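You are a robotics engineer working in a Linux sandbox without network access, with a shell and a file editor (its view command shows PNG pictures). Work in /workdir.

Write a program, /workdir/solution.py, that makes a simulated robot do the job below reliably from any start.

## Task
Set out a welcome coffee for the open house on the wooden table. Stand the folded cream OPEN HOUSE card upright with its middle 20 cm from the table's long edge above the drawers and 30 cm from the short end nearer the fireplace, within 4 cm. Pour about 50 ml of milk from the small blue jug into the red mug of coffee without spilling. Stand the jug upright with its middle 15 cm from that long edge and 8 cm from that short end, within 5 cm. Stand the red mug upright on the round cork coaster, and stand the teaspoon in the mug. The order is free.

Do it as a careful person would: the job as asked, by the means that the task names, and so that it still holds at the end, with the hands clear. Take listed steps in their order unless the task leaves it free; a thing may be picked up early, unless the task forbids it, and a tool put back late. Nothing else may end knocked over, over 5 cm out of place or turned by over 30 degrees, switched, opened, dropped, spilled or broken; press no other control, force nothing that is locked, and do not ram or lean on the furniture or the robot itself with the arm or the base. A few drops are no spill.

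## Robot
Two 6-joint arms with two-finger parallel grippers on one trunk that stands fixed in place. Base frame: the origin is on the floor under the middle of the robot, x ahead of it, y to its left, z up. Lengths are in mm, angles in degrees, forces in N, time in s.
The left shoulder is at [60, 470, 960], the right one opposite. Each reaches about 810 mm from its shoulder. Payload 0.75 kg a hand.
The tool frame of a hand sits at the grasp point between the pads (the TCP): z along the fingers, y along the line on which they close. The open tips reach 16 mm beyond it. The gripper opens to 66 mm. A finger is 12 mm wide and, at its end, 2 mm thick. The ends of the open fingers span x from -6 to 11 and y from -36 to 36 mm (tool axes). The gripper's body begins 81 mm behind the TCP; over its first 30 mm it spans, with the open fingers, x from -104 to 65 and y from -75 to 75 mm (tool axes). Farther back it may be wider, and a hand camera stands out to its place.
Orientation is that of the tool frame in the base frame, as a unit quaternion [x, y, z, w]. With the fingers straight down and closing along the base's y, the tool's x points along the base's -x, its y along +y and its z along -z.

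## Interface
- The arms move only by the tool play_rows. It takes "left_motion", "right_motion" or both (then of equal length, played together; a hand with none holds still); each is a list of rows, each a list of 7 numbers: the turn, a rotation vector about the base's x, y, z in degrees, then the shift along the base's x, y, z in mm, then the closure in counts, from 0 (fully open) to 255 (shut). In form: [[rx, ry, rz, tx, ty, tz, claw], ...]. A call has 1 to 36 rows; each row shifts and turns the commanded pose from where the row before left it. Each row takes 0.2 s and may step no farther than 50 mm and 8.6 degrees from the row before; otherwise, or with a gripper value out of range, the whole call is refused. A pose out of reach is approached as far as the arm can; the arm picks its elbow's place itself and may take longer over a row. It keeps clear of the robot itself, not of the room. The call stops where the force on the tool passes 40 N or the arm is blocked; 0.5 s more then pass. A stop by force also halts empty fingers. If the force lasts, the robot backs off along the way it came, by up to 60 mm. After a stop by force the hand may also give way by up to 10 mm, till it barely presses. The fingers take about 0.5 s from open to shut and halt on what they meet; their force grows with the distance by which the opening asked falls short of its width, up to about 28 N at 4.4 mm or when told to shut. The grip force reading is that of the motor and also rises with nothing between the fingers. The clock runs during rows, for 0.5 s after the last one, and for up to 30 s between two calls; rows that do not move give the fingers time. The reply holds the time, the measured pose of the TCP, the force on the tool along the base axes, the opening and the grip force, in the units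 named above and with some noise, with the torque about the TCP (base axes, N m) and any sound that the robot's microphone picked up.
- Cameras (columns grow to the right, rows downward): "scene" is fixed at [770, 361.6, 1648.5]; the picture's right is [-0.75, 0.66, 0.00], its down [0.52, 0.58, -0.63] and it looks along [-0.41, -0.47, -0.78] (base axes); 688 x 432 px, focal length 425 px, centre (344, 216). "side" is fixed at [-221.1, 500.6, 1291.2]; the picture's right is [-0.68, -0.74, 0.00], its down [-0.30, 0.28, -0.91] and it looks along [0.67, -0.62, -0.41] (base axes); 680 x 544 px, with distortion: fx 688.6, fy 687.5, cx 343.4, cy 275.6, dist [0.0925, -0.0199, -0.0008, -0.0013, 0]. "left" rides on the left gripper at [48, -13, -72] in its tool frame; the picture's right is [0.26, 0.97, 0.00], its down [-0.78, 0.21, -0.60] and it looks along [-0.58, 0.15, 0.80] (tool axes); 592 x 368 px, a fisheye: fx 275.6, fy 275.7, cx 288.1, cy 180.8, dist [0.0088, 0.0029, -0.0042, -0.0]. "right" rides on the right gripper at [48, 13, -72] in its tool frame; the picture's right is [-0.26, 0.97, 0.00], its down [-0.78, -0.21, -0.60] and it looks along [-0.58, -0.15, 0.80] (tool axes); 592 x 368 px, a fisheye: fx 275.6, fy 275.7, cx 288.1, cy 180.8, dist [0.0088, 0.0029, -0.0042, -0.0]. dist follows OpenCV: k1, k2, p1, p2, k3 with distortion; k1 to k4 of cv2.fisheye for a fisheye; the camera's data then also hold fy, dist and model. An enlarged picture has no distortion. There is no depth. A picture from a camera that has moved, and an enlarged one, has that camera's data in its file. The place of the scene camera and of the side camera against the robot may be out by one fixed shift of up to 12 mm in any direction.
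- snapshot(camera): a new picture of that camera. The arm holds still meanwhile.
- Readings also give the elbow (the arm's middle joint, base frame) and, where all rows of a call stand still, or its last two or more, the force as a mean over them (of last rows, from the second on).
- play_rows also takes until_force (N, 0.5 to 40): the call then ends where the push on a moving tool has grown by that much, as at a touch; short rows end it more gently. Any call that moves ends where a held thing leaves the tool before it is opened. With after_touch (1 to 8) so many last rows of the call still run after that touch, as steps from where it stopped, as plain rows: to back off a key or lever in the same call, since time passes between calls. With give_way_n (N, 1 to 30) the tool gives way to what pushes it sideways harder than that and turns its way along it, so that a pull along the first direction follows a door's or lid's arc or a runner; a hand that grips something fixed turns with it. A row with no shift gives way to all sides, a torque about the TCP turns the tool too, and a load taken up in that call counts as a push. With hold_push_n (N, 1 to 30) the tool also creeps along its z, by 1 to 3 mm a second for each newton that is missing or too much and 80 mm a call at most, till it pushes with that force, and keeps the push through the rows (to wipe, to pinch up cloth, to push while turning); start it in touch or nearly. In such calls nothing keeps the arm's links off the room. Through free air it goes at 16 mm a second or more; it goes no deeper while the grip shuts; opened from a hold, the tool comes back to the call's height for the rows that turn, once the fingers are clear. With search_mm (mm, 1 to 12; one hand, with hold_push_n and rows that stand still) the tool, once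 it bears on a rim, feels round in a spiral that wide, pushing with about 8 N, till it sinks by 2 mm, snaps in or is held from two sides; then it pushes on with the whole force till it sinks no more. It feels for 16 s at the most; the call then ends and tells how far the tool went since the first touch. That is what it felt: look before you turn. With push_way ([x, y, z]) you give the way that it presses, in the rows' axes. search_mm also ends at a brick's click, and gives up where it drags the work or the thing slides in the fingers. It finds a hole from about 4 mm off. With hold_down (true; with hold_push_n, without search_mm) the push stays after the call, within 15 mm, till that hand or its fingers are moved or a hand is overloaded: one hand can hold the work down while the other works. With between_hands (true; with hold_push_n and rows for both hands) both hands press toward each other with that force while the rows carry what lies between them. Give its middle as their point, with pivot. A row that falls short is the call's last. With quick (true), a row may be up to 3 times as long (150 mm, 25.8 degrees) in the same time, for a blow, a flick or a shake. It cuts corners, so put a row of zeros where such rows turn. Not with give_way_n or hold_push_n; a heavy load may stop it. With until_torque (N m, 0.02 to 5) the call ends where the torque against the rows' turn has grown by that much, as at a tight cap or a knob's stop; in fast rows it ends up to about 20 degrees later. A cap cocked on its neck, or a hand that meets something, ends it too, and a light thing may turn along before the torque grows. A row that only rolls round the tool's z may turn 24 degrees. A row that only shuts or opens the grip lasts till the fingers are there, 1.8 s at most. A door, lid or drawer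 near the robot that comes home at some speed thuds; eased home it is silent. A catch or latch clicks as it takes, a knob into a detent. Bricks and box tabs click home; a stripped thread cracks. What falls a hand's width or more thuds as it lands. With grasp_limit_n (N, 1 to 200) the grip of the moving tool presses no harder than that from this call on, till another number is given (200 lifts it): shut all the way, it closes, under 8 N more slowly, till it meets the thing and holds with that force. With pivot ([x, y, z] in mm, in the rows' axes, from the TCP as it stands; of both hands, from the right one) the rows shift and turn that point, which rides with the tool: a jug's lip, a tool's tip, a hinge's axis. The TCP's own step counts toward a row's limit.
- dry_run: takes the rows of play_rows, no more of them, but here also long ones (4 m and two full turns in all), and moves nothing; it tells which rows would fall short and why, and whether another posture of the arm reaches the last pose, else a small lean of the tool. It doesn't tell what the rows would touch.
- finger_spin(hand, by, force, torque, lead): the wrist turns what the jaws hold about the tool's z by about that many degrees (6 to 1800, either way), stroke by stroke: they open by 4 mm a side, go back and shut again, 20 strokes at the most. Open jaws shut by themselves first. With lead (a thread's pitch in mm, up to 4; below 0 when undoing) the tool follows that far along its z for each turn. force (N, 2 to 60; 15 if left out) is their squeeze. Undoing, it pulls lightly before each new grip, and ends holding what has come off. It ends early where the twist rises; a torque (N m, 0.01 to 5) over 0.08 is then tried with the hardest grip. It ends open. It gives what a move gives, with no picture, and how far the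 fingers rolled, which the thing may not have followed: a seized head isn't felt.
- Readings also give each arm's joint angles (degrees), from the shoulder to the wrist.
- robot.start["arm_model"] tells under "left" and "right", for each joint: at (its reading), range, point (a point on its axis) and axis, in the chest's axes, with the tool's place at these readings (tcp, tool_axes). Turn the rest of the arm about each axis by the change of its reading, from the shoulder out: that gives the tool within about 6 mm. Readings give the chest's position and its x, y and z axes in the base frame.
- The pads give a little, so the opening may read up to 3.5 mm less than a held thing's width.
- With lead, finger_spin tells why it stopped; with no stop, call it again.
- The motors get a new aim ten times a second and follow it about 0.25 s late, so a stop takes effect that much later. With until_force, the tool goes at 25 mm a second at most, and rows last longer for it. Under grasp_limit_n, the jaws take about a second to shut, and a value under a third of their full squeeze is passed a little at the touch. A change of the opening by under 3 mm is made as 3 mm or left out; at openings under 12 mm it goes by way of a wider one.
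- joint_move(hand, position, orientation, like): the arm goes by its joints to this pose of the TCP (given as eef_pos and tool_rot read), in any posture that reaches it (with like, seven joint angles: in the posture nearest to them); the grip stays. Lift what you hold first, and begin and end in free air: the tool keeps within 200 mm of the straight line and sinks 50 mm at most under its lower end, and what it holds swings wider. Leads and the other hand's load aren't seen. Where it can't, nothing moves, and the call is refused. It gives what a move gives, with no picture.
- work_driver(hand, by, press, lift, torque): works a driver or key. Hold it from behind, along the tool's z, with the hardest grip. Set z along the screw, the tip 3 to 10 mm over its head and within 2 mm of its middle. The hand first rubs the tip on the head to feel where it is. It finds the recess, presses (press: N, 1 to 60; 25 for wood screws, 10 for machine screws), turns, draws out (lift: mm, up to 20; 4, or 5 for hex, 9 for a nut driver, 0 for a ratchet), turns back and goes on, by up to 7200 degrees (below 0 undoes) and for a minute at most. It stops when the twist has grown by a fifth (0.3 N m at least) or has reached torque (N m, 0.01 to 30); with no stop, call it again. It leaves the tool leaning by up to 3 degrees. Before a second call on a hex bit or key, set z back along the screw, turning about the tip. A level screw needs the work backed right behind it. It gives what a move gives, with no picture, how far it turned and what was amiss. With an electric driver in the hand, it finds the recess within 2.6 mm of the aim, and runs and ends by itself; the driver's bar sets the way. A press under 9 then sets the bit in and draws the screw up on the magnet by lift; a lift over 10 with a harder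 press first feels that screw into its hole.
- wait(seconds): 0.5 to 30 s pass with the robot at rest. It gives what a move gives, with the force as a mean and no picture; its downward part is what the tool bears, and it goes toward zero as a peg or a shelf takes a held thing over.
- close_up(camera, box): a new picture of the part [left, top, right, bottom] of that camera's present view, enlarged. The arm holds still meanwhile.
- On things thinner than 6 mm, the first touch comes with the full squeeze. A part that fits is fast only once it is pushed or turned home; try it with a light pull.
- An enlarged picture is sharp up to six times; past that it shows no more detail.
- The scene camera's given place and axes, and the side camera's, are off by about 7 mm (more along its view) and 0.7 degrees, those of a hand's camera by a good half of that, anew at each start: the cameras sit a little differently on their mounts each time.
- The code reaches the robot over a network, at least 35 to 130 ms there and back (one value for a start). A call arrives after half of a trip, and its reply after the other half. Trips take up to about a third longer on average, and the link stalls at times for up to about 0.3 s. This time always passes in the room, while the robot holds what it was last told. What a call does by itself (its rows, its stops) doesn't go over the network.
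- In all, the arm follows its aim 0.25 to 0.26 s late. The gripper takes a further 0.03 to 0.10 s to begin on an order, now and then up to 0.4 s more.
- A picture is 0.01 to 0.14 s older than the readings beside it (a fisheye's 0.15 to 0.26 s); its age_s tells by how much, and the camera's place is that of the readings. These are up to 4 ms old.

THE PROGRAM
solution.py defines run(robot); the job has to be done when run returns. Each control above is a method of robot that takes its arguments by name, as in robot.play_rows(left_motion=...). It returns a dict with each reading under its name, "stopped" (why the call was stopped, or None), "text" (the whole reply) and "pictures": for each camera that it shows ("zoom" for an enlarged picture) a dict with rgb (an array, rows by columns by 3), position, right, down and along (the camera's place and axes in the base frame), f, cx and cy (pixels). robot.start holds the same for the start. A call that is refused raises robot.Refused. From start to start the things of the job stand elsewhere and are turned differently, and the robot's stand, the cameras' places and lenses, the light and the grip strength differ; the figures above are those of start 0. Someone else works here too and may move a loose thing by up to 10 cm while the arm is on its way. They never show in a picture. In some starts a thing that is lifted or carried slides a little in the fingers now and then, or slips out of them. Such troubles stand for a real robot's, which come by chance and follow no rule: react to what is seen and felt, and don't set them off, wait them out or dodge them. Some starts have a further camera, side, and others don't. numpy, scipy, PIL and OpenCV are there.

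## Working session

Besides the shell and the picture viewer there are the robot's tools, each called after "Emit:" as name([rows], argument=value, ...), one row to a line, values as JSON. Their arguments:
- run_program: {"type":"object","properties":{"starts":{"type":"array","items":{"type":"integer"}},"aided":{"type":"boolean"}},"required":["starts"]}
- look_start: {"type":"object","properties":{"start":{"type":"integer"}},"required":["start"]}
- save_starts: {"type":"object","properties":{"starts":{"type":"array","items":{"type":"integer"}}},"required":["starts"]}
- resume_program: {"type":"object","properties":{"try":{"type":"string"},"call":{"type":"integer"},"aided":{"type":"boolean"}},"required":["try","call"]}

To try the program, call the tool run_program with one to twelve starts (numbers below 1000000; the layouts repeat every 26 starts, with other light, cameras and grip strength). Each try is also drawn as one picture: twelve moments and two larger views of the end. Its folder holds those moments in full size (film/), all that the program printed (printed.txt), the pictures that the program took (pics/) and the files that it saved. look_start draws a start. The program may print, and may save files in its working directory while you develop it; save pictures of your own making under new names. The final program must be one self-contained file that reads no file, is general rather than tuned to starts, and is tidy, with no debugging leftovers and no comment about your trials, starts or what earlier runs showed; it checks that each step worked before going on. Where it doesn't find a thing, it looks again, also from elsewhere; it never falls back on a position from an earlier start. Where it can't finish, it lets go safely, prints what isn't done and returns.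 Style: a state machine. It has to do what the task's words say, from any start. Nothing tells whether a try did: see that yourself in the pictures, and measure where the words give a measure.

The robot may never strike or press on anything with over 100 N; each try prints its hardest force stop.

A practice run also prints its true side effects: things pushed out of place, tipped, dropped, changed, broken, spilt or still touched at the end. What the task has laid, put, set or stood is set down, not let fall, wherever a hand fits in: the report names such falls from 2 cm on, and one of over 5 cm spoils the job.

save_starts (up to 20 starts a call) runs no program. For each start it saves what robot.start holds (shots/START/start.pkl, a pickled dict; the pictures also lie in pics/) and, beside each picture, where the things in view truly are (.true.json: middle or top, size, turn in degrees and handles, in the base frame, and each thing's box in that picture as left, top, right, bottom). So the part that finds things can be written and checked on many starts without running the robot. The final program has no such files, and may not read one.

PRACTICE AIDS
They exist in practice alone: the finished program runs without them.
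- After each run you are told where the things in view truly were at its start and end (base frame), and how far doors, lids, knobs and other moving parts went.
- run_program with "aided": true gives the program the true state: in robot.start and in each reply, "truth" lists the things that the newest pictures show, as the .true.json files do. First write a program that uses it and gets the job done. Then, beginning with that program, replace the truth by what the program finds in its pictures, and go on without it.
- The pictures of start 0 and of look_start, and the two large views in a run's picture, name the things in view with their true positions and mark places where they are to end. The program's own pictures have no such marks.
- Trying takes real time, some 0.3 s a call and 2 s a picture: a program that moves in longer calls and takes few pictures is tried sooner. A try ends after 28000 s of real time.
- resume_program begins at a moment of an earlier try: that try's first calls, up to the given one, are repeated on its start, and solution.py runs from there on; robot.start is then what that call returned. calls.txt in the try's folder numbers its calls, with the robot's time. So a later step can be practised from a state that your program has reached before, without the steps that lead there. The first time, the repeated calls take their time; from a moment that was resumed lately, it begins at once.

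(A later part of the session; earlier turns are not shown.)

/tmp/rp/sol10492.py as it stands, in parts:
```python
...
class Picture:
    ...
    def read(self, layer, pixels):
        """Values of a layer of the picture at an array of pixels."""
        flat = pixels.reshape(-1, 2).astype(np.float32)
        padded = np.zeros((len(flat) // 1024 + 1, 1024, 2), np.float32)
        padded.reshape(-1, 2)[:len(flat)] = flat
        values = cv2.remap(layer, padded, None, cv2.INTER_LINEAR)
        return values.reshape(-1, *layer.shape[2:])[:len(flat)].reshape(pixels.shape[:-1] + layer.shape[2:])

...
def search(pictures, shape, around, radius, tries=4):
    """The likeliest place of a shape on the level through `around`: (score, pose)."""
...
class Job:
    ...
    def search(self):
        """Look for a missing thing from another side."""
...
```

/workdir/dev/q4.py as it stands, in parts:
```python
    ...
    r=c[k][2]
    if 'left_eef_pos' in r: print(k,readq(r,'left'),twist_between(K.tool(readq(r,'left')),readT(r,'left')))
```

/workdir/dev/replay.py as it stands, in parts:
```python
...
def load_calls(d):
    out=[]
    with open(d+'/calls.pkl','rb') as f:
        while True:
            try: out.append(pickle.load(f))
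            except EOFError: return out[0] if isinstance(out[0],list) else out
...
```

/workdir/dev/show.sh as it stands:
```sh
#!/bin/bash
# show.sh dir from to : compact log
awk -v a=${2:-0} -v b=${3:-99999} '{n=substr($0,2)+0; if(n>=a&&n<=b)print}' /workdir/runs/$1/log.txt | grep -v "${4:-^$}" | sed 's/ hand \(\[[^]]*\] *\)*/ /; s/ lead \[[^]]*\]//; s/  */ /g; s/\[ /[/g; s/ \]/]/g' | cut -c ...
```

View /workdir/runs/024_start269/film.png

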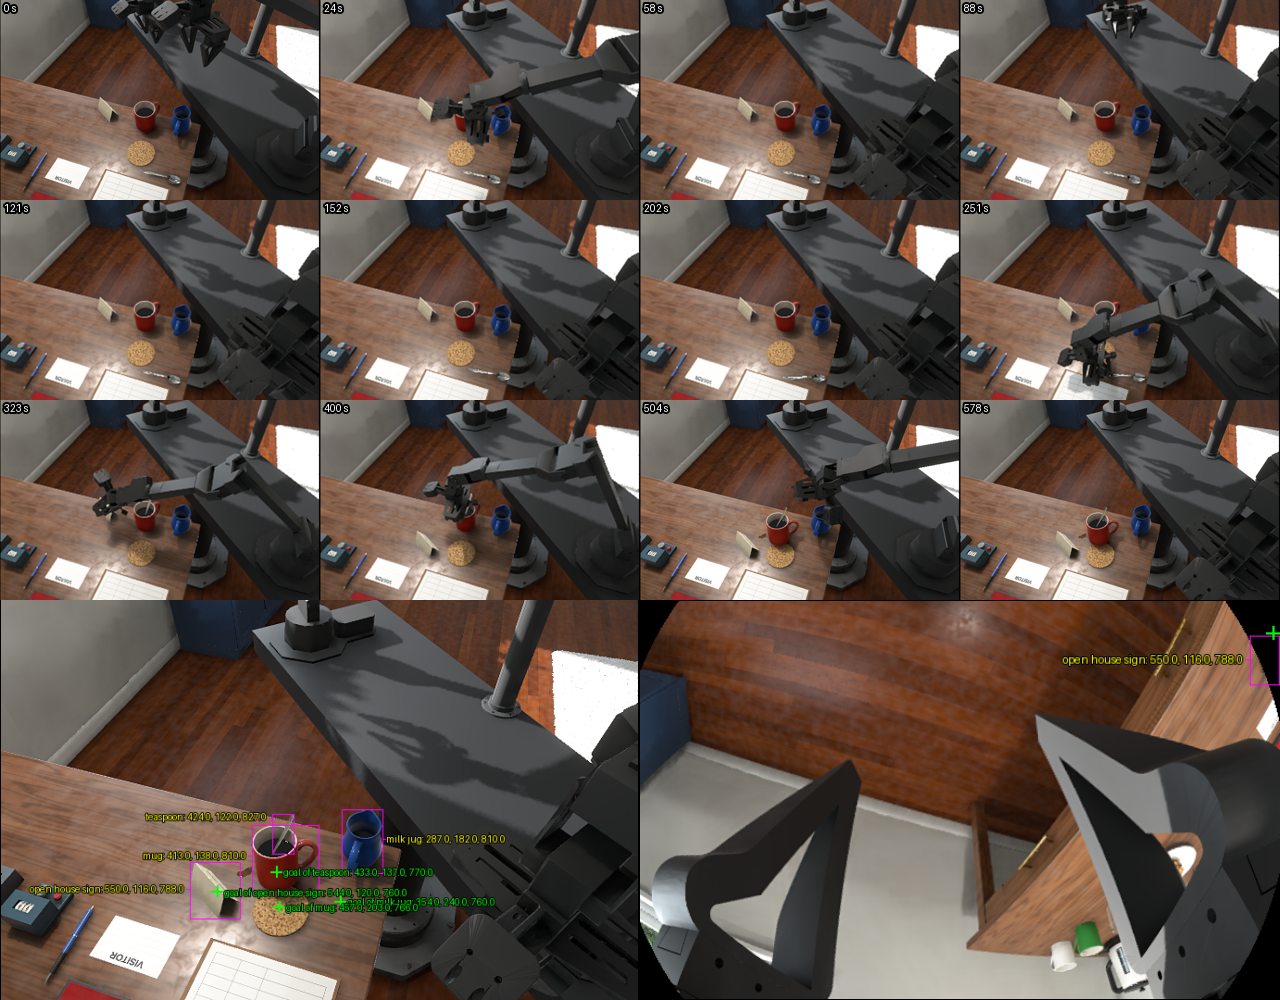

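```bash
cd /workdir; dev/show.sh 024_start269 60 500 'go [0-9]' | cut -c1-190
```

```text
[63 93] fit car+:1.5/1.8,1.1/1.6 coa+:2.9/3.0 jug+:2.5/3.0,2.5/3.0 mug+:1.6/2.8,2.9/3.0,2.4/3.0
[63 93] obs r missing {'spoon'}
[66 98] == inspect cpu 35
[68 98] fit car+:0.8/0.8,0.7/1.0 coa+:1.8/2.0 jug+:1.8/2.0,1.5/2.0 mug+:1.1/1.8,1.9/2.0,1.7/2.0 spo+:2.0/2.0,2.0/2.0
[68 98] obs 
[68 98] == choose cpu 35
[68 98] == find_table cpu 35
[70 98] corner 1.49 at [188.7 189.1] yaw 45.0 coaster at [192.4 179.2] 10 pictures 9 s
[70 98] == choose cpu 44
[70 98] errand spoon left aim lean 20 at [101.9 0. 15.6] leeway 21 move 4 0 s
[70 98] == approach spoon cpu 45
[71 133] fingers (23,) -> 23.3
[76 137] fit car+:0.8/0.8,0.1/0.1 coa+:1.5/1.7 jug+:1.1/1.3,1.5/2.0 mug+:0.6/0.9,0.8/1.0,1.0/1.0 spo!:0.4/1.4,0.7/2.6
[78 137] seek spoon True 0.61 -> 1.92 [-0. 0. 7.4 -20. 4. 0.]
[80 137] fit car+:0.8/0.8,0.1/0.1 coa+:1.6/1.7 jug+:1.1/1.3,1.5/2.0 mug+:0.6/0.9,0.9/1.0,1.0/1.0 spo+:1.2/1.4,2.4/2.4
[80 137] obs l 
[80 137] == withdraw spoon cpu 51
[85 147] fit car+:0.8/0.8,0.0/0.0 coa+:2.0/2.1 jug+:1.2/1.4,1.5/2.0 mug+:0.9/1.3,1.0/1.2,1.0/1.0 spo+:1.3/1.4,2.4/2.4
[85 147] obs l 
[85 147] == inspect spoon cpu 51
[88 152] fit car+:0.8/0.8,0.7/1.0 coa+:1.8/2.0 jug+:1.8/2.0,1.5/2.0 mug+:1.0/1.8,1.9/2.0,1.7/2.0 spo+:1.7/2.0,2.0/2.0
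[88 152] obs 
[88 152] == choose cpu 52
[88 152] errand spoon left aim lean 20 at [101.9 0. 15.6] leeway 26 move 4 0 s
[88 152] == approach spoon cpu 52
[89 153] fingers (23,) -> 23.3
[94 158] fit car+:0.8/0.8,0.2/0.3 coa+:1.3/1.4 jug+:1.2/1.4,1.5/2.0 mug+:0.6/0.9,0.8/1.0,1.0/1.0 spo+:1.2/1.5,2.7/2.7
[94 158] obs l 
[104 167] fit car+:0.8/0.8,0.4/0.7 coa+:0.9/1.0 jug+:1.1/1.3,1.5/2.0 mug+:0.4/0.8,0.9/1.0,1.0/1.0 spo+:1.3/1.5,2.5/2.5
[104 167] obs l 
[111 173] fit car+:0.8/0.8,0.7/1.0 coa+:0.6/0.7 jug+:1.0/1.2,1.4/1.9 mug+:0.4/1.0,1.3/1.4,1.0/1.0 spo+:1.3/1.5,2.2/2.3
[111 173] obs l 
[114 177] == grasp spoon cpu 53
[116 180] fingers (0, 200) -> 7.7
[116 180] == lift spoon cpu 53
[122 184] fit car+:0.8/0.8,0.5/0.8 coa+:0.6/0.8 jug+:1.0/1.2,1.5/2.0 mug+:0.4/0.9,1.1/1.2,1.0/1.0 spo+:1.5/1.6
[122 184] obs l HELD spoon slid [5.4 0.5 2.6 0.4 0.1 0.5] lean 6.2 low 20.2 w 7.7 
[122 184] == carry spoon cpu 54
[123 187] REPLY play_rows stopped in row 5 (left hand): the held thing left the tool; the commanded pose is now the measured one [] 
[123 187] TROUBLE the left arm was stopped: stopped in row 5 (left hand): the held thing left the tool; the commanded pose is now the measured one
[123 187] == recover spoon cpu 54
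[123 187] == release spoon cpu 54
[125 189] fingers (23, 200) -> 23.0
[125 189] == withdraw spoon cpu 54
[130 193] fit car+:0.8/0.8,0.0/0.0 coa+:1.6/1.7 jug+:1.6/1.9,1.5/2.0 mug+:0.7/1.1,1.0/1.1,1.2/1.3 spo!:0.4/1.5,0.2/2.9
[132 193] seek spoon True 0.27 -> 2.23 [0. 0. 16.8 16. -8. -0.]
[134 193] fit car+:0.8/0.8,0.0/0.0 coa+:1.6/1.8 jug+:1.6/1.9,1.5/2.0 mug+:0.7/1.1,0.9/1.1,1.2/1.3 spo+:1.1/1.8,2.6/2.9
[134 193] obs l 
[134 193] == inspect spoon cpu 59
[137 202] fit car+:0.8/0.8,0.7/1.0 coa+:1.8/2.0 jug+:1.7/2.0,1.5/2.0 mug+:1.1/1.8,1.9/2.0,1.7/2.0 spo+:1.1/2.0,1.9/2.0
[137 202] obs 
[137 202] == choose cpu 60
[137 202] errand spoon left aim lean 20 at [101.9 0. 15.6] leeway 23 move 4 0 s
[137 202] == approach spoon cpu 60
[138 203] fingers (23,) -> 23.0
[143 208] fit car+:0.8/0.8,0.5/0.7 coa+:1.5/1.6 jug+:0.9/1.0,1.0/1.0 mug+:0.6/1.1,1.2/1.3,1.0/1.0 spo+:1.1/1.8,2.6/2.7
[143 208] obs l 
[154 218] fit car+:0.8/0.8,0.7/1.0 coa+:1.3/1.4 jug+:0.9/1.0,0.9/1.0 mug+:0.5/1.1,1.4/1.6,1.3/1.6 spo+:1.1/1.8,2.5/2.5
[154 218] obs l 
[161 224] fit car+:0.8/0.8,0.7/1.0 coa+:1.2/1.3 jug+:0.8/1.0,1.0/1.0 mug+:0.6/1.2,1.6/1.8,1.5/1.8 spo+:1.1/1.7,2.2/2.4
[161 224] obs l 
[161 224] == grasp spoon cpu 61
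[163 228] fingers (0, 200) -> 0.0
[164 229] fingers (23, 200) -> 23.0
[164 229] TROUBLE the fingers missed the spoon
[164 229] == recover spoon cpu 61
[164 229] == withdraw spoon cpu 61
[169 233] fit car+:0.8/0.8,0.4/0.6 coa+:1.6/1.7 jug+:0.9/1.0,1.0/1.0 mug+:0.6/1.0,1.0/1.2,1.0/1.0 spo+:1.9/2.0,2.6/2.6
[169 233] obs l 
[169 233] == inspect spoon cpu 62
[172 237] fit car+:0.8/0.8,0.7/1.0 coa+:1.8/2.0 jug+:1.8/2.0,1.5/2.0 mug+:1.0/1.8,1.9/2.0,1.7/2.0 spo+:1.9/2.0,2.0/2.0
[172 237] obs 
[172 237] == choose cpu 62
[172 237] errand spoon left aim lean 20 at [101.9 0. 15.6] leeway 23 move 4 0 s
[172 237] == approach spoon cpu 63
[173 239] fingers (23,) -> 23.0
[178 243] fit car+:0.8/0.8,0.2/0.4 coa+:1.6/1.7 jug+:1.0/1.2,1.4/1.9 mug+:0.6/0.9,0.9/1.0,1.0/1.0 spo+:1.6/1.7,2.7/2.7
[178 243] obs l 
[184 248] fit car+:0.8/0.8,0.5/0.8 coa+:1.2/1.4 jug+:0.9/1.0,1.0/1.0 mug+:0.5/1.0,1.2/1.4,1.0/1.0 spo+:1.6/1.7,2.5/2.5
[184 248] obs l 
[190 253] fit car+:0.8/0.8,0.7/1.0 coa+:1.3/1.4 jug+:0.9/1.0,1.0/1.0 mug+:0.5/1.1,1.4/1.6,1.2/1.6 spo+:1.6/1.7,2.2/2.3
[190 253] obs l 
[190 253] == grasp spoon cpu 64
[192 257] fingers (0, 200) -> 7.8
[192 257] == lift spoon cpu 64
[198 261] fit car+:0.8/0.8,0.6/0.9 coa+:1.3/1.4 jug+:0.9/1.0,0.9/1.0 mug+:0.5/1.0,1.3/1.4,1.1/1.1 spo+:1.5/1.7
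[198 261] obs l HELD spoon slid [3.9 1. 3.7 -0.8 0.8 -0.8] lean 5.1 low 20.9 w 7.8 
[198 261] == carry spoon cpu 65
[204 272] fit car+:0.8/0.8,0.7/1.0 coa+:1.8/2.0 jug+:1.8/2.0,1.5/2.0 mug+:1.0/1.8,1.7/2.0,1.7/2.0 spo+:1.3/1.5
[204 272] obs l HELD spoon slid [1.9 -0.1 -0.2 -0.6 -0.8 3.4] lean 64.1 low 113.7 w 7.8 
[204 272] == lower spoon cpu 66
[221 292] fit car+:1.0/1.3,0.7/0.9 coa+:1.8/2.0 jug+:1.9/2.1,1.5/2.0 mug+:0.9/1.4,1.2/1.4,1.0/1.6 spo?:0.2/0.2
[221 292] obs l HELD spoon slid [1.1 2. 1.5 1. 0.8 -5.2] lean 61.9 low 5.0 w 7.7 
[221 292] == release spoon cpu 66
[222 294] fingers (23, 200) -> 22.8
[222 294] == withdraw spoon cpu 66
[227 298] fit car+:1.3/1.7,0.9/1.2 coa+:1.8/2.0 jug+:2.0/2.2,1.5/2.0 mug+:0.8/1.5,1.4/1.7,1.3/1.8
[227 298] dipped turn 20 slope 31 [88.5 0. 44.7] False
[227 298] obs l 
[227 298] == inspect spoon cpu 67
[231 308] fit car+:0.8/0.8,0.7/1.0 coa+:1.8/2.0 jug+:1.7/2.0,1.5/2.0 mug+:1.1/1.8,1.8/2.0,1.7/2.0
[231 308] obs 
[231 308] == choose cpu 67
[231 308] errand card left aim lean 40 at [7.8 0. 48.3] leeway 16 move 7 0 s
[231 308] == approach card cpu 68
[232 310] fingers (40,) -> 39.8
[237 315] fit car+:1.2/1.6,1.1/1.2 coa+:1.9/2.0 jug+:1.7/2.0,1.5/2.0 mug+:1.0/1.5,1.3/1.5,1.3/1.3
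[237 315] obs l 
[247 324] fit car+:1.0/1.4,0.2/0.2 coa+:1.7/1.8 jug+:1.7/1.9,1.5/2.0 mug+:1.0/1.4,1.1/1.4,1.1/1.2
[247 324] obs l 
[256 333] fit car+:0.9/1.2,0.1/0.1 coa+:1.4/1.6 jug+:1.6/1.9,1.5/2.0 mug+:1.0/1.3,1.0/1.2,1.1/1.1
[256 333] obs l 
[256 333] == grasp card cpu 69
[257 336] fingers (0, 7) -> 19.2
[257 336] == lift card cpu 69
[263 340] fit car+:0.9/1.3,0.2/0.2 coa+:1.4/1.6 jug+:1.7/1.9,1.5/2.0 mug+:1.1/1.5,1.3/1.5,1.2/1.3
[263 340] obs l HELD card slid [-0.2 -0.5 0.2 1.1 0.6 0.8] lean 0.4 low 17.9 w 19.2 
[263 340] == carry card cpu 70
[271 348] fit car+:0.9/1.1,0.2/0.2 coa+:1.9/2.0 jug+:1.3/1.6,1.5/2.0 mug+:0.7/1.0,0.8/1.0,1.0/1.0
[271 348] obs l HELD card slid [0.3 0.1 -0.3 -0.9 0.3 -0.9] lean 0.4 low 19.3 w 19.2 
[277 353] fit car+:1.4/1.5,0.1/0.1 coa+:1.2/1.3 jug+:0.9/1.0,0.9/1.0 mug+:0.8/1.3,1.4/1.5,1.2/1.2
[277 353] obs l HELD card slid [0.2 0. -0.5 -0.3 -0.1 1.] lean 0.3 low 19.6 w 19.2 
[277 353] == lower card cpu 71
[291 368] fit car+:1.5/1.5,0.1/0.1 coa+:1.1/1.2 jug+:0.9/1.0,0.9/1.0 mug+:0.7/1.3,1.5/1.6,1.5/1.6
[291 368] obs l HELD card slid [-0. -0.3 0.1 -0.1 0.1 -0.] lean 0.9 low 1.3 w 19.0 
[291 368] == release card cpu 72
[292 370] fingers (40, 7) -> 40.1
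[292 370] == withdraw card cpu 72
[297 373] fit car+:1.7/2.1,0.7/1.3 coa+:0.9/1.1 jug+:0.8/1.0,0.9/1.0 mug+:0.8/1.4,1.6/1.8,1.6/1.7
[297 373] obs l 
[297 373] == inspect card cpu 72
[300 378] fit car+:1.7/2.0,0.7/1.0 coa+:1.8/2.0 jug+:1.7/2.0,1.5/2.0 mug+:1.1/1.8,1.9/2.0,1.8/2.0
[300 378] obs 
[300 378] == choose cpu 73
[300 378] errand mug left aim lean 0 at [-33.6 -15.7 90.] leeway 32 move 5 1 s
[300 378] == approach mug cpu 74
[301 381] fingers (26,) -> 26.2
[306 386] fit car+:1.9/2.2,0.7/1.0 coa+:2.7/2.9 jug+:1.7/2.0,1.5/2.0 mug+:1.5/2.1,2.0/2.2,1.8/2.2
[306 386] obs l 
[317 396] fit car+:1.5/1.8,0.7/1.0 coa+:2.8/2.9 jug+:1.7/2.0,1.5/2.0 mug+:1.3/1.8,1.5/1.8,1.5/1.9
[317 396] obs l 
[331 411] fit car+:1.4/1.7,0.7/1.0 coa+:2.8/2.9 jug+:1.7/2.0,1.5/2.0 mug+:1.2/1.6,1.2/1.5,1.5/1.9
[331 411] obs l 
[331 411] == grasp mug cpu 76
[332 413] fingers (0, 200) -> 5.1
[332 413] == lift mug cpu 76
[345 426] fit car+:1.7/2.0,0.7/1.0 coa+:2.7/2.9 jug+:1.8/2.0,1.5/2.0 mug+:1.2/1.7,1.3/1.5,1.5/1.9
[345 426] obs l HELD mug slid [-2.1 -0.3 0.6 -0.8 3.9 17.3] lean 3.8 low 0.4 w 4.8 
[345 426] == carry mug cpu 76
[346 434] REPLY play_rows stopped in row 29 (left hand): the held thing left the tool; the commanded pose is now the measured one [] 
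[346 434] TROUBLE the left arm was stopped: stopped in row 29 (left hand): the held thing left the tool; the commanded pose is now the measured one
[346 434] == recover mug cpu 77
[346 434] == release mug cpu 77
[348 436] fingers (26, 200) -> 26.0
[348 436] == withdraw mug cpu 77
[353 439] fit car+:2.1/2.6,0.7/1.0 coa+:1.5/1.6 jug+:2.6/3.0,1.7/2.3 mug!:0.5/2.8,0.2/2.9,0.4/2.5
[355 439] seek mug True 0.09 -> 0.61 [-0. -0. 30.1 6. -10. -0.]
[357 439] fit car+:2.0/2.6,0.7/1.0 coa+:1.5/1.8 jug+:2.6/3.0,1.7/2.3 mug!:1.1/2.8,1.6/2.9,1.0/2.0
[357 439] obs l missing {'mug'}
[357 439] == inspect mug cpu 80
[360 449] fit car+:1.3/1.6,0.7/1.0 coa+:1.3/1.4 jug+:1.8/2.0,1.5/2.0 mug!:0.3/1.9,0.3/2.0,0.6/2.0
[362 449] seek mug True 0.31 -> 0.50 [-0. 0. 32. -2. -8. -0.]
[364 449] fit car+:1.3/1.6,0.7/1.0 coa+:1.3/1.6 jug+:1.8/2.0,1.5/2.0 mug!:0.6/1.8,0.9/2.0,0.6/1.0
[364 449] obs missing {'mug'}
[364 449] == search cpu 82
[370 463] fit car+:1.5/1.9,0.7/1.0 coa+:1.5/1.6 jug+:2.1/2.3,1.5/2.0 mug!:0.4/2.7,0.4/2.6,0.1/1.1
[372 463] seek mug True 0.14 -> 0.57 [-0. -0. 24. 2. -8. -0.]
[374 463] fit car+:1.5/1.9,0.7/1.0 coa+:1.5/1.8 jug+:2.1/2.3,1.5/2.0 mug!:0.8/2.7,1.3/2.8,0.7/1.2
[374 463] obs l missing {'mug'}
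[380 471] fit car+:1.5/1.8,0.7/1.0 coa+:1.5/1.8 jug+:2.1/2.3,1.5/2.0 mug!:0.8/2.7,1.3/2.8,0.7/1.2
[382 471] seek mug False 0.56 -> 0.56 [0. 0. 0. 0. 0. 0.]
[382 471] obs l missing {'mug'}
[382 471] == search cpu 91
[388 488] fit car+:1.7/2.0,0.7/1.0 coa+:1.9/2.2 jug+:2.6/3.0,1.6/2.2 mug!:0.7/2.6,1.2/2.7,0.7/1.3
[390 488] seek mug False 0.56 -> 0.56 [0. 0. 0. 0. 0. 0.]
[390 488] obs l missing {'mug'}
[396 494] fit car+:1.7/2.0,0.7/1.0 coa+:2.0/2.2 jug+:2.6/3.0,1.7/2.2 mug!:0.7/2.7,1.3/2.7,0.8/1.4
[398 494] seek mug False 0.55 -> 0.55 [0. 0. 0. 0. 0. 0.]
[398 494] obs l missing {'mug'}
[398 494] == search cpu 97
[403 500] fit car+:1.9/2.2,0.7/1.0 coa+:1.5/1.7 jug+:1.8/2.0,1.5/2.0 mug!:0.7/2.7,1.4/2.7,0.8/1.3
[405 500] seek mug False 0.63 -> 0.63 [0. 0. 0. 0. 0. 0.]
[405 500] obs l missing {'mug'}
[411 509] fit car+:1.7/2.0,0.7/1.0 coa+:1.5/1.9 jug+:2.5/2.8,1.6/2.1 mug!:0.7/2.6,1.1/2.5,0.6/1.3
[413 509] seek mug False 0.56 -> 0.56 [0. 0. 0. 0. 0. 0.]
[413 509] obs l missing {'mug'}
[413 509] == search cpu 104
[419 527] fit car+:2.1/2.4,0.7/1.0 coa+:1.8/2.1 jug+:2.3/2.7,1.9/2.4 mug!:0.9/2.5,1.5/2.9,1.1/2.0
[421 527] seek mug False 0.66 -> 0.66 [0. 0. 0. 0. 0. 0.]
[421 527] obs l missing {'mug'}
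[427 534] fit car+:2.0/2.4,0.7/1.0 coa+:1.8/2.1 jug+:2.4/2.7,1.8/2.4 mug!:0.9/2.5,1.5/2.9,1.1/2.0
[429 534] seek mug False 0.65 -> 0.65 [0. 0. 0. 0. 0. 0.]
[429 534] obs l missing {'mug'}
[429 534] == search cpu 112
[434 544] fit car+:2.0/2.6,1.4/2.0 coa+:1.9/2.2 jug+:2.0/2.4,2.1/3.0 mug!:0.8/2.5,1.0/2.4,0.7/1.2
[436 544] seek mug False 0.66 -> 0.66 [0. 0. 0. 0. 0. 0.]
[436 544] obs l missing {'mug'}
[442 551] fit car+:2.0/2.4,0.7/1.0 coa+:1.7/2.1 jug+:1.8/2.1,2.1/3.0 mug!:0.8/2.5,1.3/2.8,0.6/1.0
[444 551] seek mug False 0.65 -> 0.65 [0. 0. 0. 0. 0. 0.]
[444 551] obs l missing {'mug'}
[444 551] == search cpu 120
[450 566] fit car+:1.2/1.6,0.6/1.0 coa+:1.5/1.7 jug+:2.0/2.5,2.1/2.8 mug!:0.5/1.9,1.0/2.0,0.9/1.8
[452 566] seek mug False 0.41 -> 0.41 [0. 0. 0. 0. 0. 0.]
[452 566] obs l missing {'mug'}
[458 572] fit car+:1.2/1.6,0.6/0.9 coa+:1.5/1.7 jug+:2.0/2.5,2.2/2.9 mug!:0.5/1.9,0.9/2.0,0.8/1.7
[460 572] seek mug False 0.40 -> 0.40 [0. 0. 0. 0. 0. 0.]
[460 572] obs l missing {'mug'}
[460 572] == search cpu 126
[460 572] == choose cpu 126
[461 578] == check cpu 127
[461 578] == choose cpu 127
[461 578] == finish cpu 127
[461 578] == report cpu 127
[461 578] END poured 0.0 card[202.8 303.4] coaster[199. 177.4] jug[46.7 69.2] spoon[129.4 210.]
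```

```bash
cd /workdir; awk '{n=substr($0,2)+0; if(n>=300&&n<=350)print}' runs/024_start269/log.txt | grep -v fit | cut -c1-230; sed -n 330,348p runs/024_start269/calls.txt | cut -c1-250; cd dev; python - <<'E'
from replay import *
np.set_printoptions(precision=1,suppress=True,linewidth=200)
c=load_calls('/workdir/runs/024_start269')
for k in range(330,349):
    ctl,a,r=c[k]
    if 'left_eef_pos' in r: print(k,ctl,np.array(r['left_eef_pos']),np.array(r['left_ft_force']),r['left_width'],r['left_finger_force'],len(a.get('left_motion',[])), r['text'][-150:].replace('\n',' ') if k in (333,346) else '')
E
```

```text
[300   378]   obs   hand  
[300   378] == choose  cpu 73
[300   378]   errand mug left aim hand lean 0 at [-33.6 -15.7  90. ] leeway 32 move 5 1 s
[300   378] == approach mug cpu 74
[301   381]   fingers (26,) -> 26.2
[306   386]   obs l  hand [-0.3  0.   0.   0.8 -0.1  0.1]  
[313   396]   go 7 calls, off [-0.1 -0.2  0.   0.2  0.5 -0.2] lead [-0.5 -2.8  0.1 -0.5]
[317   396]   obs l  hand [-0.3 -0.1  0.   0.7 -0.2 -0.3]  
[327   410]   go 10 calls, off [-0.4 -0.2 -0.2  0.7 -1.2  1.1] lead [-0.4 -2.7 -0.1 -0.5]
[331   411]   obs l  hand [-0.3 -0.1 -0.   0.6  0.4  0. ]  
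[331   411] == grasp mug cpu 76
[332   413]   fingers (0, 200) -> 5.1
[332   413] == lift mug cpu 76
[341   425]   go 9 calls, off [-0.3 -0.   0.1  0.6 -0.3  0.7] lead [-0.4 -3.   0.1 -0.4]
[345   426]   obs l  hand [-0.4 -0.1 -0.1  0.9  0.1 -0.1]  HELD mug slid [-2.1 -0.3  0.6 -0.8  3.9 17.3] lean 3.8 low 0.4 w 4.8 
[345   426] == carry mug cpu 76
[346   434] REPLY play_rows stopped in row 29 (left hand): the held thing left the tool; the commanded pose is now the measured one [] 
[346   434] TROUBLE the left arm was stopped: stopped in row 29 (left hand): the held thing left the tool; the commanded pose is now the measured one
[346   434] == recover mug cpu 77
[346   434] == release mug cpu 77
[348   436]   fingers (26, 200) -> 26.0
[348   436] == withdraw mug cpu 77
[349   438]   go 1 calls, off [-0.3 -0.2 -0.4 -3.4 -2.4  4.1] lead [-0.4 -2.4  0.1 -0.6]
330 411.4 s close_up
331 411.5 s close_up
332 413.3 s play_rows
333 415.5 s play_rows
334 416.6 s wait
335 417.7 s play_rows
336 418.9 s play_rows
337 420.0 s play_rows
338 421.2 s play_rows
339 422.4 s play_rows
340 423.5 s play_rows
341 424.7 s play_rows
342 425.6 s play_rows
343 425.7 s snapshot
344 425.8 s close_up
345 425.9 s close_up
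346 433.5 s play_rows
347 434.2 s joint_move
348 435.6 s play_rows
332 play_rows [410.4 111.8 854. ] [-5.1  3.9 -1.4] 5.1 32.7 3 
333 play_rows [408.6 114.8 862.8] [  0.7   0.  -14.4] 5.1 32.7 8 a turn about the tool's z of: [170.0, -170.0] chest position: [0.0, 0.2, 960.0] chest axes: [[1.0, 0.0, -0.0001], [0.0, 1.0, 0.0], [0.0001, 0.0, 1.0]]
334 wait [408.6 114.5 863.4] [  1.2  -2.  -14.6] 5.1 33.0 0 
335 play_rows [413.3 112.7 883.1] [ 12.5 -12.5  -0.1] 5.3 32.7 3 
336 play_rows [414.7 115.5 873.5] [2.8 1.3 5.1] 4.9 33.0 3 
337 play_rows [410.6 111.9 871.9] [0.7 2.7 2.5] 4.8 33.6 3 
338 play_rows [407.8 111.9 872.5] [11.5 -9.4  0.1] 4.8 33.0 3 
339 play_rows [407.1 112.2 872.7] [ 12.5 -13.5  -0.6] 4.8 32.9 3 
340 play_rows [408.  113.1 874. ] [-5.1  3.5 -4.2] 4.8 32.9 3 
341 play_rows [410.5 111.4 874.7] [ 9.9 -9.4  0. ] 4.8 33.1 3 
342 play_rows [410.8 111.4 874.5] [ 11.2 -11.4  -0.3] 4.8 33.4 2 
346 play_rows [446.3 126.5 892. ] [ 5.1 -5.2  2.7] 0.0 24.8 31 , 0.0, 0.0], [0.0, 1.0, 0.0], [0.0, 0.0, 1.0]] stopped in row 29 (left hand): the held thing left the tool; the commanded pose is now the measured one
347 joint_move [445.9 126.8 892. ] [ 5.2 -3.9 -0.3] 0.0 24.6 0 
348 play_rows [445.8 126.9 891.7] [ 2.  -1.7 -1.8] 26.0 0.1 3 
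```

```bash
cd /workdir; python - <<'E'
import cv2,numpy as np
ims=[cv2.imread('runs/024_start269/v%03d.jpg'%n) for n in (331,345,357)]
w=max(i.shape[1] for i in ims)
cv2.imwrite('m1.png',np.vstack([np.pad(i,((0,0),(0,w-i.shape[1]),(0,0))) for i in ims]))
E
```

```text
(no output)
```

View /workdir/m1.png

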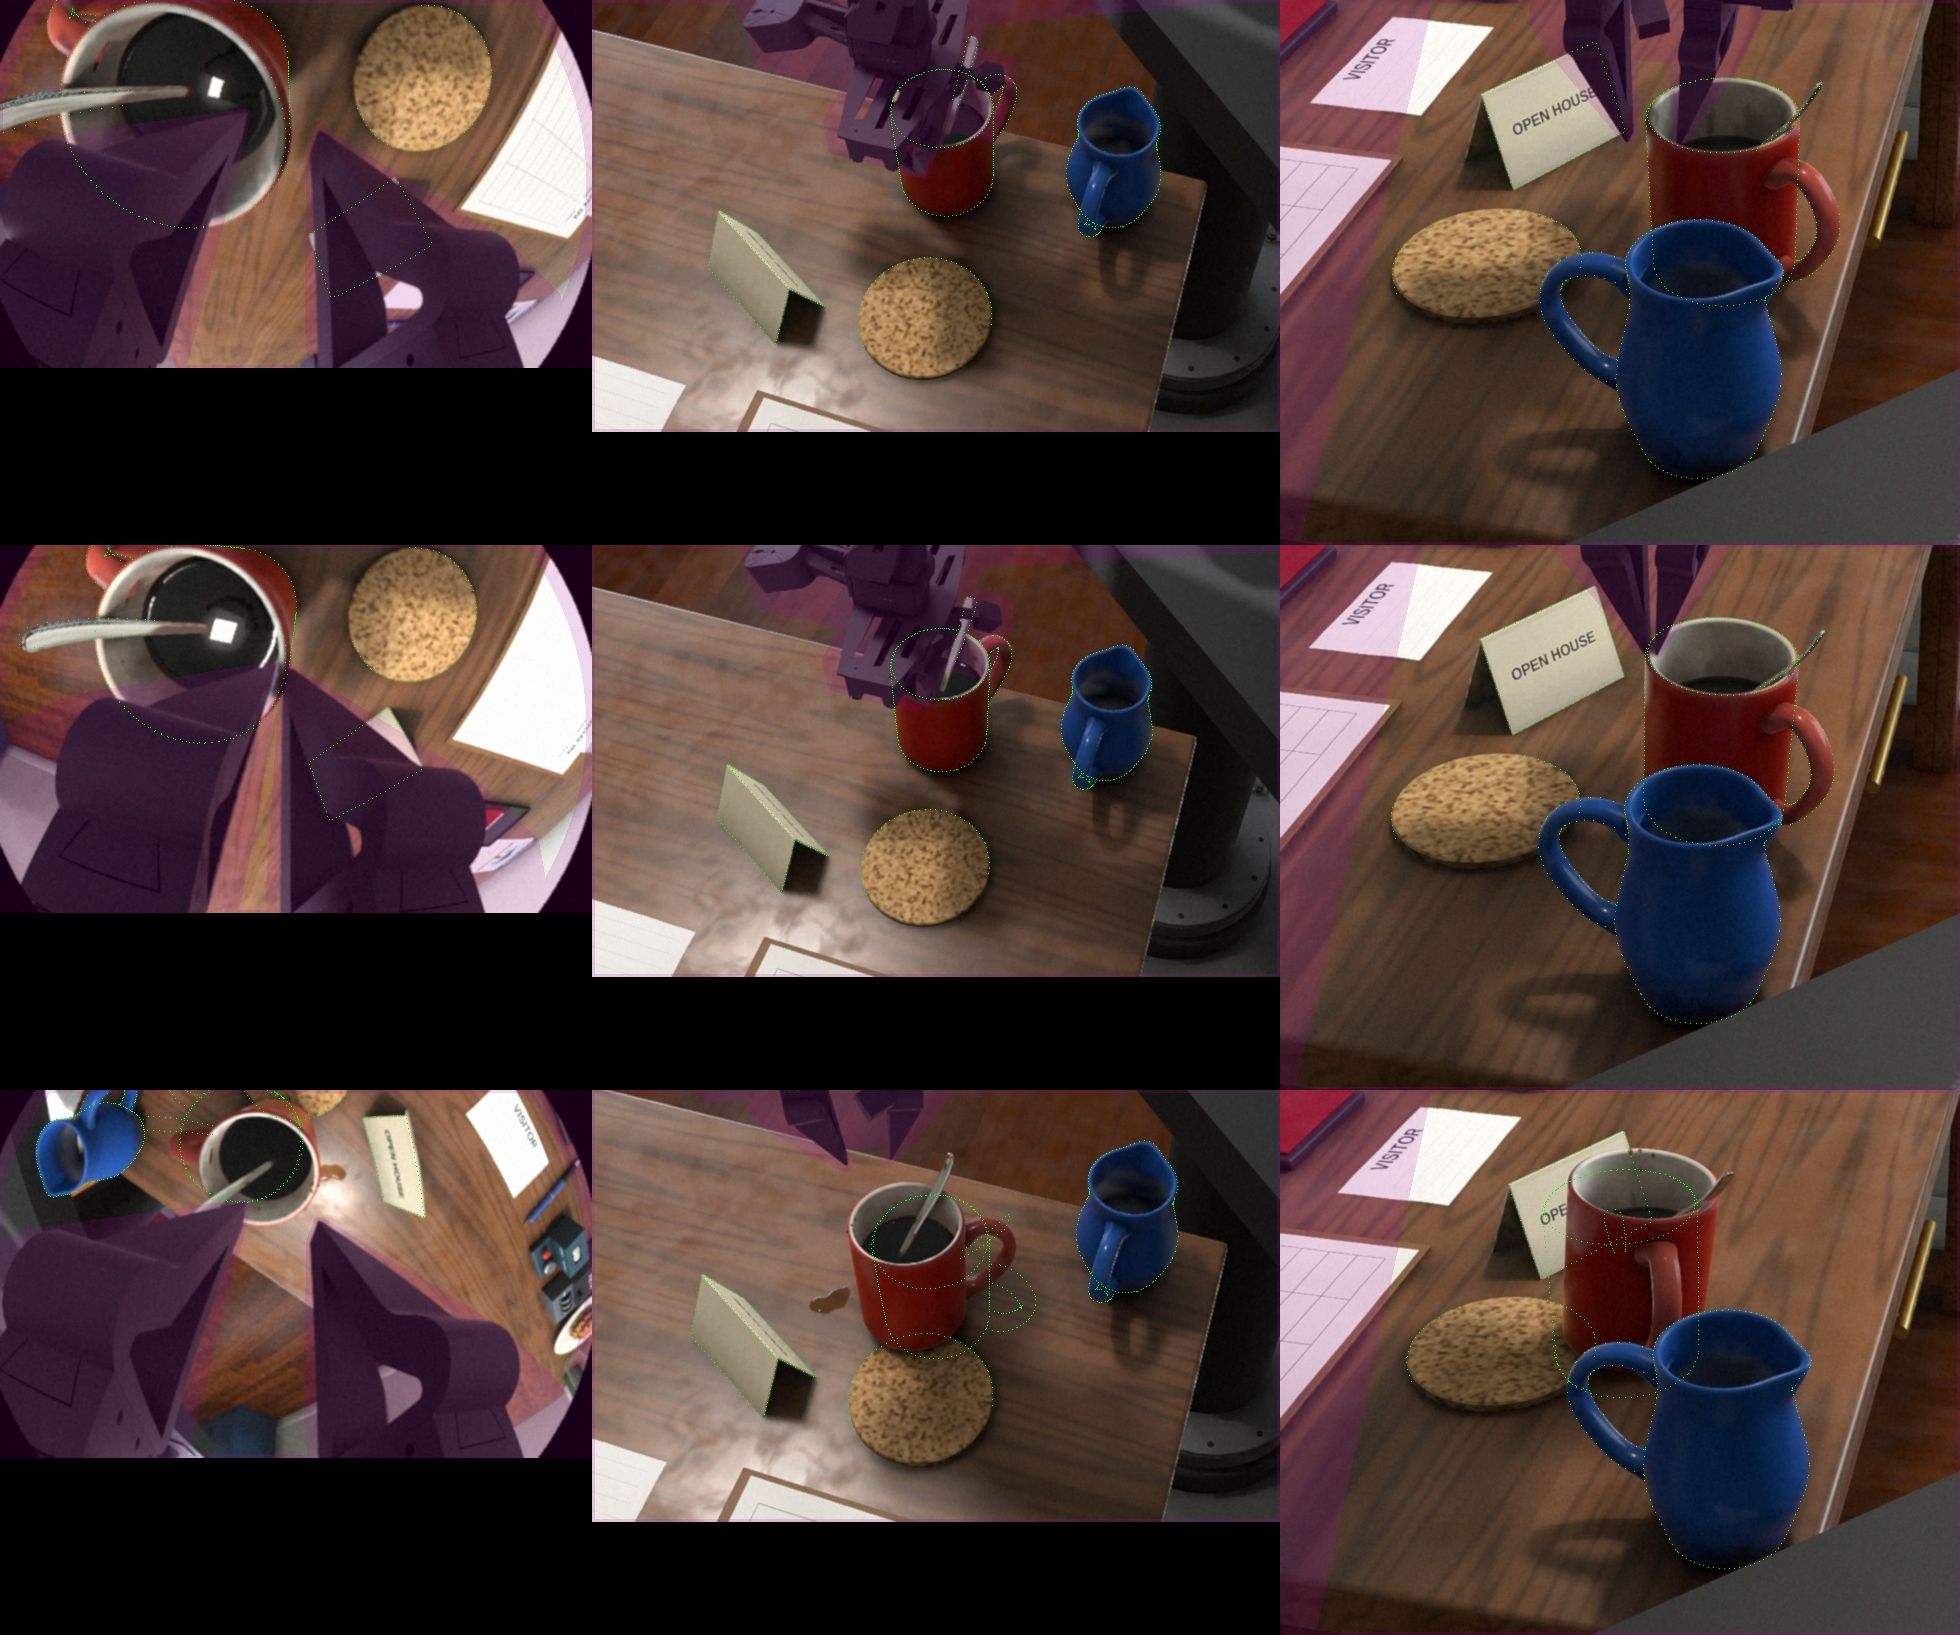

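```bash
cd /workdir; python - <<'E'
import re,glob,numpy as np
np.set_printoptions(precision=1,suppress=True,linewidth=200)
for d in sorted(glob.glob('runs/02[0-9]_*')):
    tot=None; st=''
    try: L=open(d+'/log.txt').read().split('\n')
    except: continue
    for l in L:
        m=re.search(r'== (\w+) (\w*)',l)
        if m:
            st=m.group(1)
            if st=='grasp': tot=np.zeros(6); name=m.group(2); mx=np.zeros(6)
            if st=='release' and tot is not None:
                if np.abs(mx[3:]).max()>4.5 or np.abs(mx[:3]).max()>7: print(d[5:],'   total',name,tot,'max',mx)
                tot=None
        m=re.search(r'HELD (\w+) slid \[([^\]]*)\] lean (\S+) low (\S+) w (\S+)',l)
        if m and tot is not None:
            v=np.array(m.group(2).split(),float); tot+=v; mx=np.where(np.abs(tot)>np.abs(mx),tot,mx)
            if np.abs(v[3:]).max()>4.5 or np.abs(v[:3]).max()>6: print(d[5:],l[:11],st,m.group(1),v,'lean',m.group(3),'low',m.group(4),'w',m.group(5))
        if 'TROUBLE' in l: print(d[5:],l[:11],st,l[14:100])
E
```

```text
020_start52 [137   247] carry OUBLE the left arm was stopped: stopped in row 4 (left hand): the force on the tool pa
020_start52 [144   255] carry OUBLE the left arm was stopped: stopped in row 3 (left hand): the force on the tool pa
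020_start52 [162   272] lower OUBLE the left arm was stopped: stopped in row 3 (left hand): the force on the tool pa
020_start52 [178   285] lower OUBLE the left arm was stopped: stopped in row 3 (left hand): the force on the tool pa
020_start52    total mug [ 4.1 -0.8  3.4 -4.3 -4.3  2.4] max [ 4.2 -1.4  4.  -5.5 -4.3  2.5]
020_start52 [225   352] lift OUBLE the left arm was stopped: stopped in row 3 (left hand): the force on the tool pa
020_start52 [238   364] carry mug [-2.9  3.2 -2.7  3.   5.   1.4] lean 4.5 low 14.8 w 5.1
020_start52 [243   371] carry OUBLE the left arm was stopped: stopped in row 3 (left hand): the force on the tool pa
020_start52 [256   383] carry OUBLE the left arm was stopped: stopped in row 3 (left hand): the force on the tool pa
020_start52    total mug [-2.5  3.8 -2.5  4.   4.4  1.1] max [-3.4  4.3 -2.7  4.4  5.6  2.1]
020_start52 [357   499] lift mug [ 0.8  4.5 -7.3 -2.   1.5 -1. ] lean 3.3 low 1.9 w 4.9
020_start52    total mug [-0.8  7.5 -7.8  1.4  3.5 -0.5] max [ 0.8  7.5 -7.8 -2.   3.5 -1. ]
020_start52 [648   833] grasp OUBLE the fingers missed the card
020_start52 [726   939] grasp OUBLE the fingers missed the card
020_start52 [891  1179] lift jug [  9.1  11.1  -2.8   5.  -12.2  -4.3] lean 12.0 low 6.5 w 4.8
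020_start52 [891  1179] carry OUBLE there is no way on for the jug
020_start52 [954  1239] lower jug [-0.3  4.4  4.   7.4 -0.5  0.8] lean 2.8 low -0.3 w 4.4
020_start52    total jug [  9.5  15.3   1.1  12.5 -13.1  -4.1] max [  9.8  15.3  -2.9  12.5 -13.1  -4.9]
020_start52 [988  1291] approach OUBLE the left arm was stopped: stopped in row 3 (left hand): the force on the tool pa
020_start52    total jug [ 4.7  2.8 -2.6  0.5 -3.  -2.6] max [ 5.9  2.8 -4.  -1.5 -3.  -4.7]
020_start57 [105   176] lift spoon [-5.4 -4.  -0.5 -2.9  1.7  6.2] lean 6.6 low 8.0 w 8.1
020_start57 [111   184] carry spoon [ 6.7 -2.   1.7 -5.9 -1.7  4.9] lean 65.5 low 112.9 w 8.1
020_start57    total spoon [ -3.9 -10.3   0.8 -11.5   2.4  13. ] max [ -5.4 -11.    1.2 -13.    2.4  13. ]
020_start57 [177   267] carry mug [ 0.2  1.8  3.7  2.6 -0.1  5.2] lean 2.8 low 16.3 w 5.0
020_start57    total mug [-1.1  1.6  3.7  2.   2.6  5.9] max [-1.7  2.   3.7  2.3  2.9  6.3]
020_start59 [317   388] lift jug [ 3.6  0.3  0.3  0.8 -4.7 -1.4] lean 3.6 low 20.1 w 4.7
020_start59    total jug [ 4.8  0.  -0.3  1.  -5.3 -2.5] max [ 4.9 -0.4  1.2  1.  -5.6 -3.3]
020_start68 [103   179] lift OUBLE the spoon is no longer held
020_start68 [221   348] lift OUBLE the right arm was stopped: stopped in row 8 (right hand): the held thing left th
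020_start68 [233   360] carry card [ 0.4 -0.1 -0.4 12.6 -3.  11. ] lean 0.5 low 1.9 w 5.9
020_start68    total card [ 0.3 -0.5 -0.3 12.9 -3.  11.1] max [ 0.4 -0.5 -0.6 13.1 -3.  11.4]
020_start68 [307   454] lift card [ 2.7 -0.2  1.2 -2.4 -6.9 11.1] lean 19.2 low 2.5 w 6.2
020_start68    total card [ 4.1 -0.9  0.9 -3.1 -7.2 12.6] max [ 4.1 -0.9  1.2 -3.1 -7.2 12.6]
022_start224    total card [ 1.2 -0.3 -1.6  3.  -4.7  4.7] max [ 1.2 -0.4 -1.6  3.  -4.7  4.9]
022_start224    total jug [ 2.   3.8  5.7  5.9 -3.   3.4] max [-2.4  3.8  5.8  5.9 -3.   3.5]
022_start52 [127   264] carry spoon [ 7.1  1.3  0.4 -0.5 -0.1  4.4] lean 64.7 low 110.7 w 8.0
022_start52    total mug [-2.3 -1.  -7.3 -5.  -0.2  3.4] max [-2.7 -1.5 -7.3 -5.5  0.5  4. ]
022_start52 [487   736] lift jug [ 4.1  0.6 -0.1  0.7 -5.2 -2.1] lean 4.3 low 22.2 w 4.8
022_start52 [487   736] carry OUBLE there is no way on for the jug
022_start52 [493   739] carry OUBLE there is no way on for the jug
022_start52    total jug [ 4.3  0.9  0.6  1.4 -5.8 -1.6] max [ 4.3  0.9  0.6  1.4 -5.8 -2.3]
022_start52 [581   830] carry OUBLE there is no way on for the jug
022_start52 [587   833] carry OUBLE there is no way on for the jug
022_start52 [686   936] lift jug [ 4.1  0.8  0.5  2.1 -5.9 -0.6] lean 4.4 low 22.4 w 4.6
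022_start52 [686   936] carry OUBLE there is no way on for the jug
022_start52 [692   939] carry OUBLE there is no way on for the jug
022_start52    total jug [ 4.6  0.9  0.9  2.6 -6.7 -0.5] max [ 4.6  0.9  0.9  2.6 -6.7 -0.8]
022_start52 [784  1030] lift jug [ 3.7  1.1  0.8  1.6 -4.7 -1.6] lean 3.6 low 22.0 w 4.6
022_start52 [784  1030] carry OUBLE there is no way on for the jug
022_start52 [790  1033] carry OUBLE there is no way on for the jug
022_start52    total jug [ 4.2  1.3  1.5  2.  -5.5 -1.4] max [ 4.2  1.3  1.5  2.  -5.5 -1.9]
022_start52 [880  1126] lift jug [ 3.7  1.   0.6  1.6 -4.8 -0.9] lean 4.1 low 20.6 w 4.6
022_start52 [880  1126] carry OUBLE there is no way on for the jug
022_start52 [886  1129] carry OUBLE there is no way on for the jug
022_start52    total jug [ 3.9  1.1  1.   2.1 -5.1 -1.1] max [ 4.   1.1  1.   2.1 -5.1 -1.3]
022_start52 [980  1229] carry OUBLE there is no way on for the jug
022_start52 [986  1232] carry OUBLE there is no way on for the jug
022_start52 [1076  1327 carry ROUBLE there is no way on for the jug
022_start52 [1082  1330 carry ROUBLE there is no way on for the jug
022_start52    total jug [ 4.5  1.   1.3  1.8 -4.9 -0.2] max [ 4.5  1.   1.3  1.8 -4.9 -0.7]
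022_start54 [104   195] lift spoon [-6.9 -0.1  2.8  0.7 -1.   2.3] lean 7.4 low 17.9 w 7.9
022_start54 [172   294] carry mug [-1.6  6.8  1.3  9.7  2.1 13.7] lean 7.1 low 5.0 w 3.6
022_start54    total mug [-2.1  6.9 -0.4  8.6  2.9 13.4] max [-2.1  7.2 -1.9  9.   2.9 13.4]
022_start54 [237   377] carry OUBLE the left arm was stopped: stopped in row 11 (left hand): the held thing left the
022_start68    total spoon [ 6.2 -4.3  1.1 -4.9 -3.4  5.8] max [ 6.2 -4.8  1.1 -4.9 -4.3  5.8]
022_start68 [462   593] straighten jug [ 0.5 -3.9 -1.9 -5.3 -0.2 -0.1] lean 4.4 low 22.3 w 4.3
022_start68    total jug [-3.7 -4.1 -2.6 -5.6  4.3 -1.8] max [-4.2 -4.7 -2.6 -6.3  4.3 -2.4]
023_start218 [124   219] lower spoon [ 1.   2.2 -0.5 -9.  -1.1 -3.4] lean 62.2 low 13.4 w 8.1
023_start218 [129   224] lower spoon [-0.2  0.6 -2.4 -5.3 -2.6 -2.2] lean 64.2 low 10.4 w 8.1
023_start218    total spoon [ -2.    3.9  -5.1 -20.9  -3.1  -4. ] max [ -2.1   3.9  -5.1 -20.9  -3.1  -4. ]
023_start222 [334   574] lift OUBLE the left arm was stopped: stopped in row 8 (left hand): the held thing left the 
023_start222 [472   750] carry jug [ 3.6 -1.2 -2.8 -1.3 -6.1  5.4] lean 4.0 low 16.2 w 4.1
023_start222    total jug [  7.2  -4.6  -5.5  -7.4 -12.4  10.2] max [  7.4  -5.   -5.5  -8.  -12.7  10.2]
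023_start225 [105   202] carry OUBLE the left arm was stopped: stopped in row 7 (left hand): the held thing left the 
023_start225    total spoon [-3.   4.7 -0.1  3.2 -2.1 -6.9] max [-3.2  4.7  0.7  3.2 -2.8 -6.9]
023_start225    total spoon [-8.2 -0.3 -1.4 -0.9 -0.4  1.9] max [-8.2 -1.  -1.4 -1.  -1.9  1.9]
023_start225 [409   559] carry OUBLE the left arm was stopped: stopped in row 7 (left hand): the held thing left the 
023_start227 [384   550] lift jug [ 3.6 -0.1  1.8 -0.7 -5.1  1.6] lean 1.0 low 18.5 w 4.6
023_start227    total jug [ 3.8 -0.6  0.7 -1.4 -5.9  2.6] max [ 4.6 -0.7  1.9 -1.6 -6.8  3.1]
023_start52 [253   460] lift OUBLE the right arm was stopped: stopped in row 5 (right hand): the held thing left th
023_start52 [302   545] lift card [-3.1  0.6 -2.1 -2.6  2.3  5.1] lean 19.8 low 9.3 w 15.4
023_start52    total card [-3.5  0.6 -2.  -2.6  2.1  6. ] max [-3.5  0.7 -2.1 -2.6  2.3  6. ]
024_start266    total jug [ 0.8 -1.3  4.2 -3.5 -1.8  1.1] max [ 2.3 -2.1  4.6 -4.6 -3.8  2.2]
024_start268 [102   170] carry spoon [ 3.6  1.  -0.2 -1.2 -1.7  5.8] lean 62.3 low 113.1 w 7.9
024_start268    total spoon [-1.2  1.8 -1.4 -7.1  0.1  4.1] max [-4.4  1.8 -1.4 -7.1  1.7  4.1]
024_start268    total jug [ 3.8  5.5  5.5  5.7 -4.7  2.7] max [ 3.9  5.5  5.5  5.7 -4.7  2.7]
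024_start269 [123   187] carry OUBLE the left arm was stopped: stopped in row 5 (left hand): the held thing left the 
024_start269 [164   229] grasp OUBLE the fingers missed the spoon
024_start269 [221   292] lower spoon [ 1.1  2.   1.5  1.   0.8 -5.2] lean 61.9 low 5.0 w 7.7
024_start269 [345   426] lift mug [-2.1 -0.3  0.6 -0.8  3.9 17.3] lean 3.8 low 0.4 w 4.8
024_start269 [346   434] carry OUBLE the left arm was stopped: stopped in row 29 (left hand): the held thing left the
024_start269    total mug [-2.1 -0.3  0.6 -0.8  3.9 17.3] max [-2.1 -0.3  0.6 -0.8  3.9 17.3]
024_start278 [113   202] carry spoon [ 0.8 -3.7  0.4 -3.1 -0.6  4.8] lean 67.3 low 110.7 w 8.0
024_start278    total jug [ 2.8  1.8 -1.2  3.6 -5.2  2.1] max [ 2.8  1.8 -2.4  3.6 -5.2  2.1]
```

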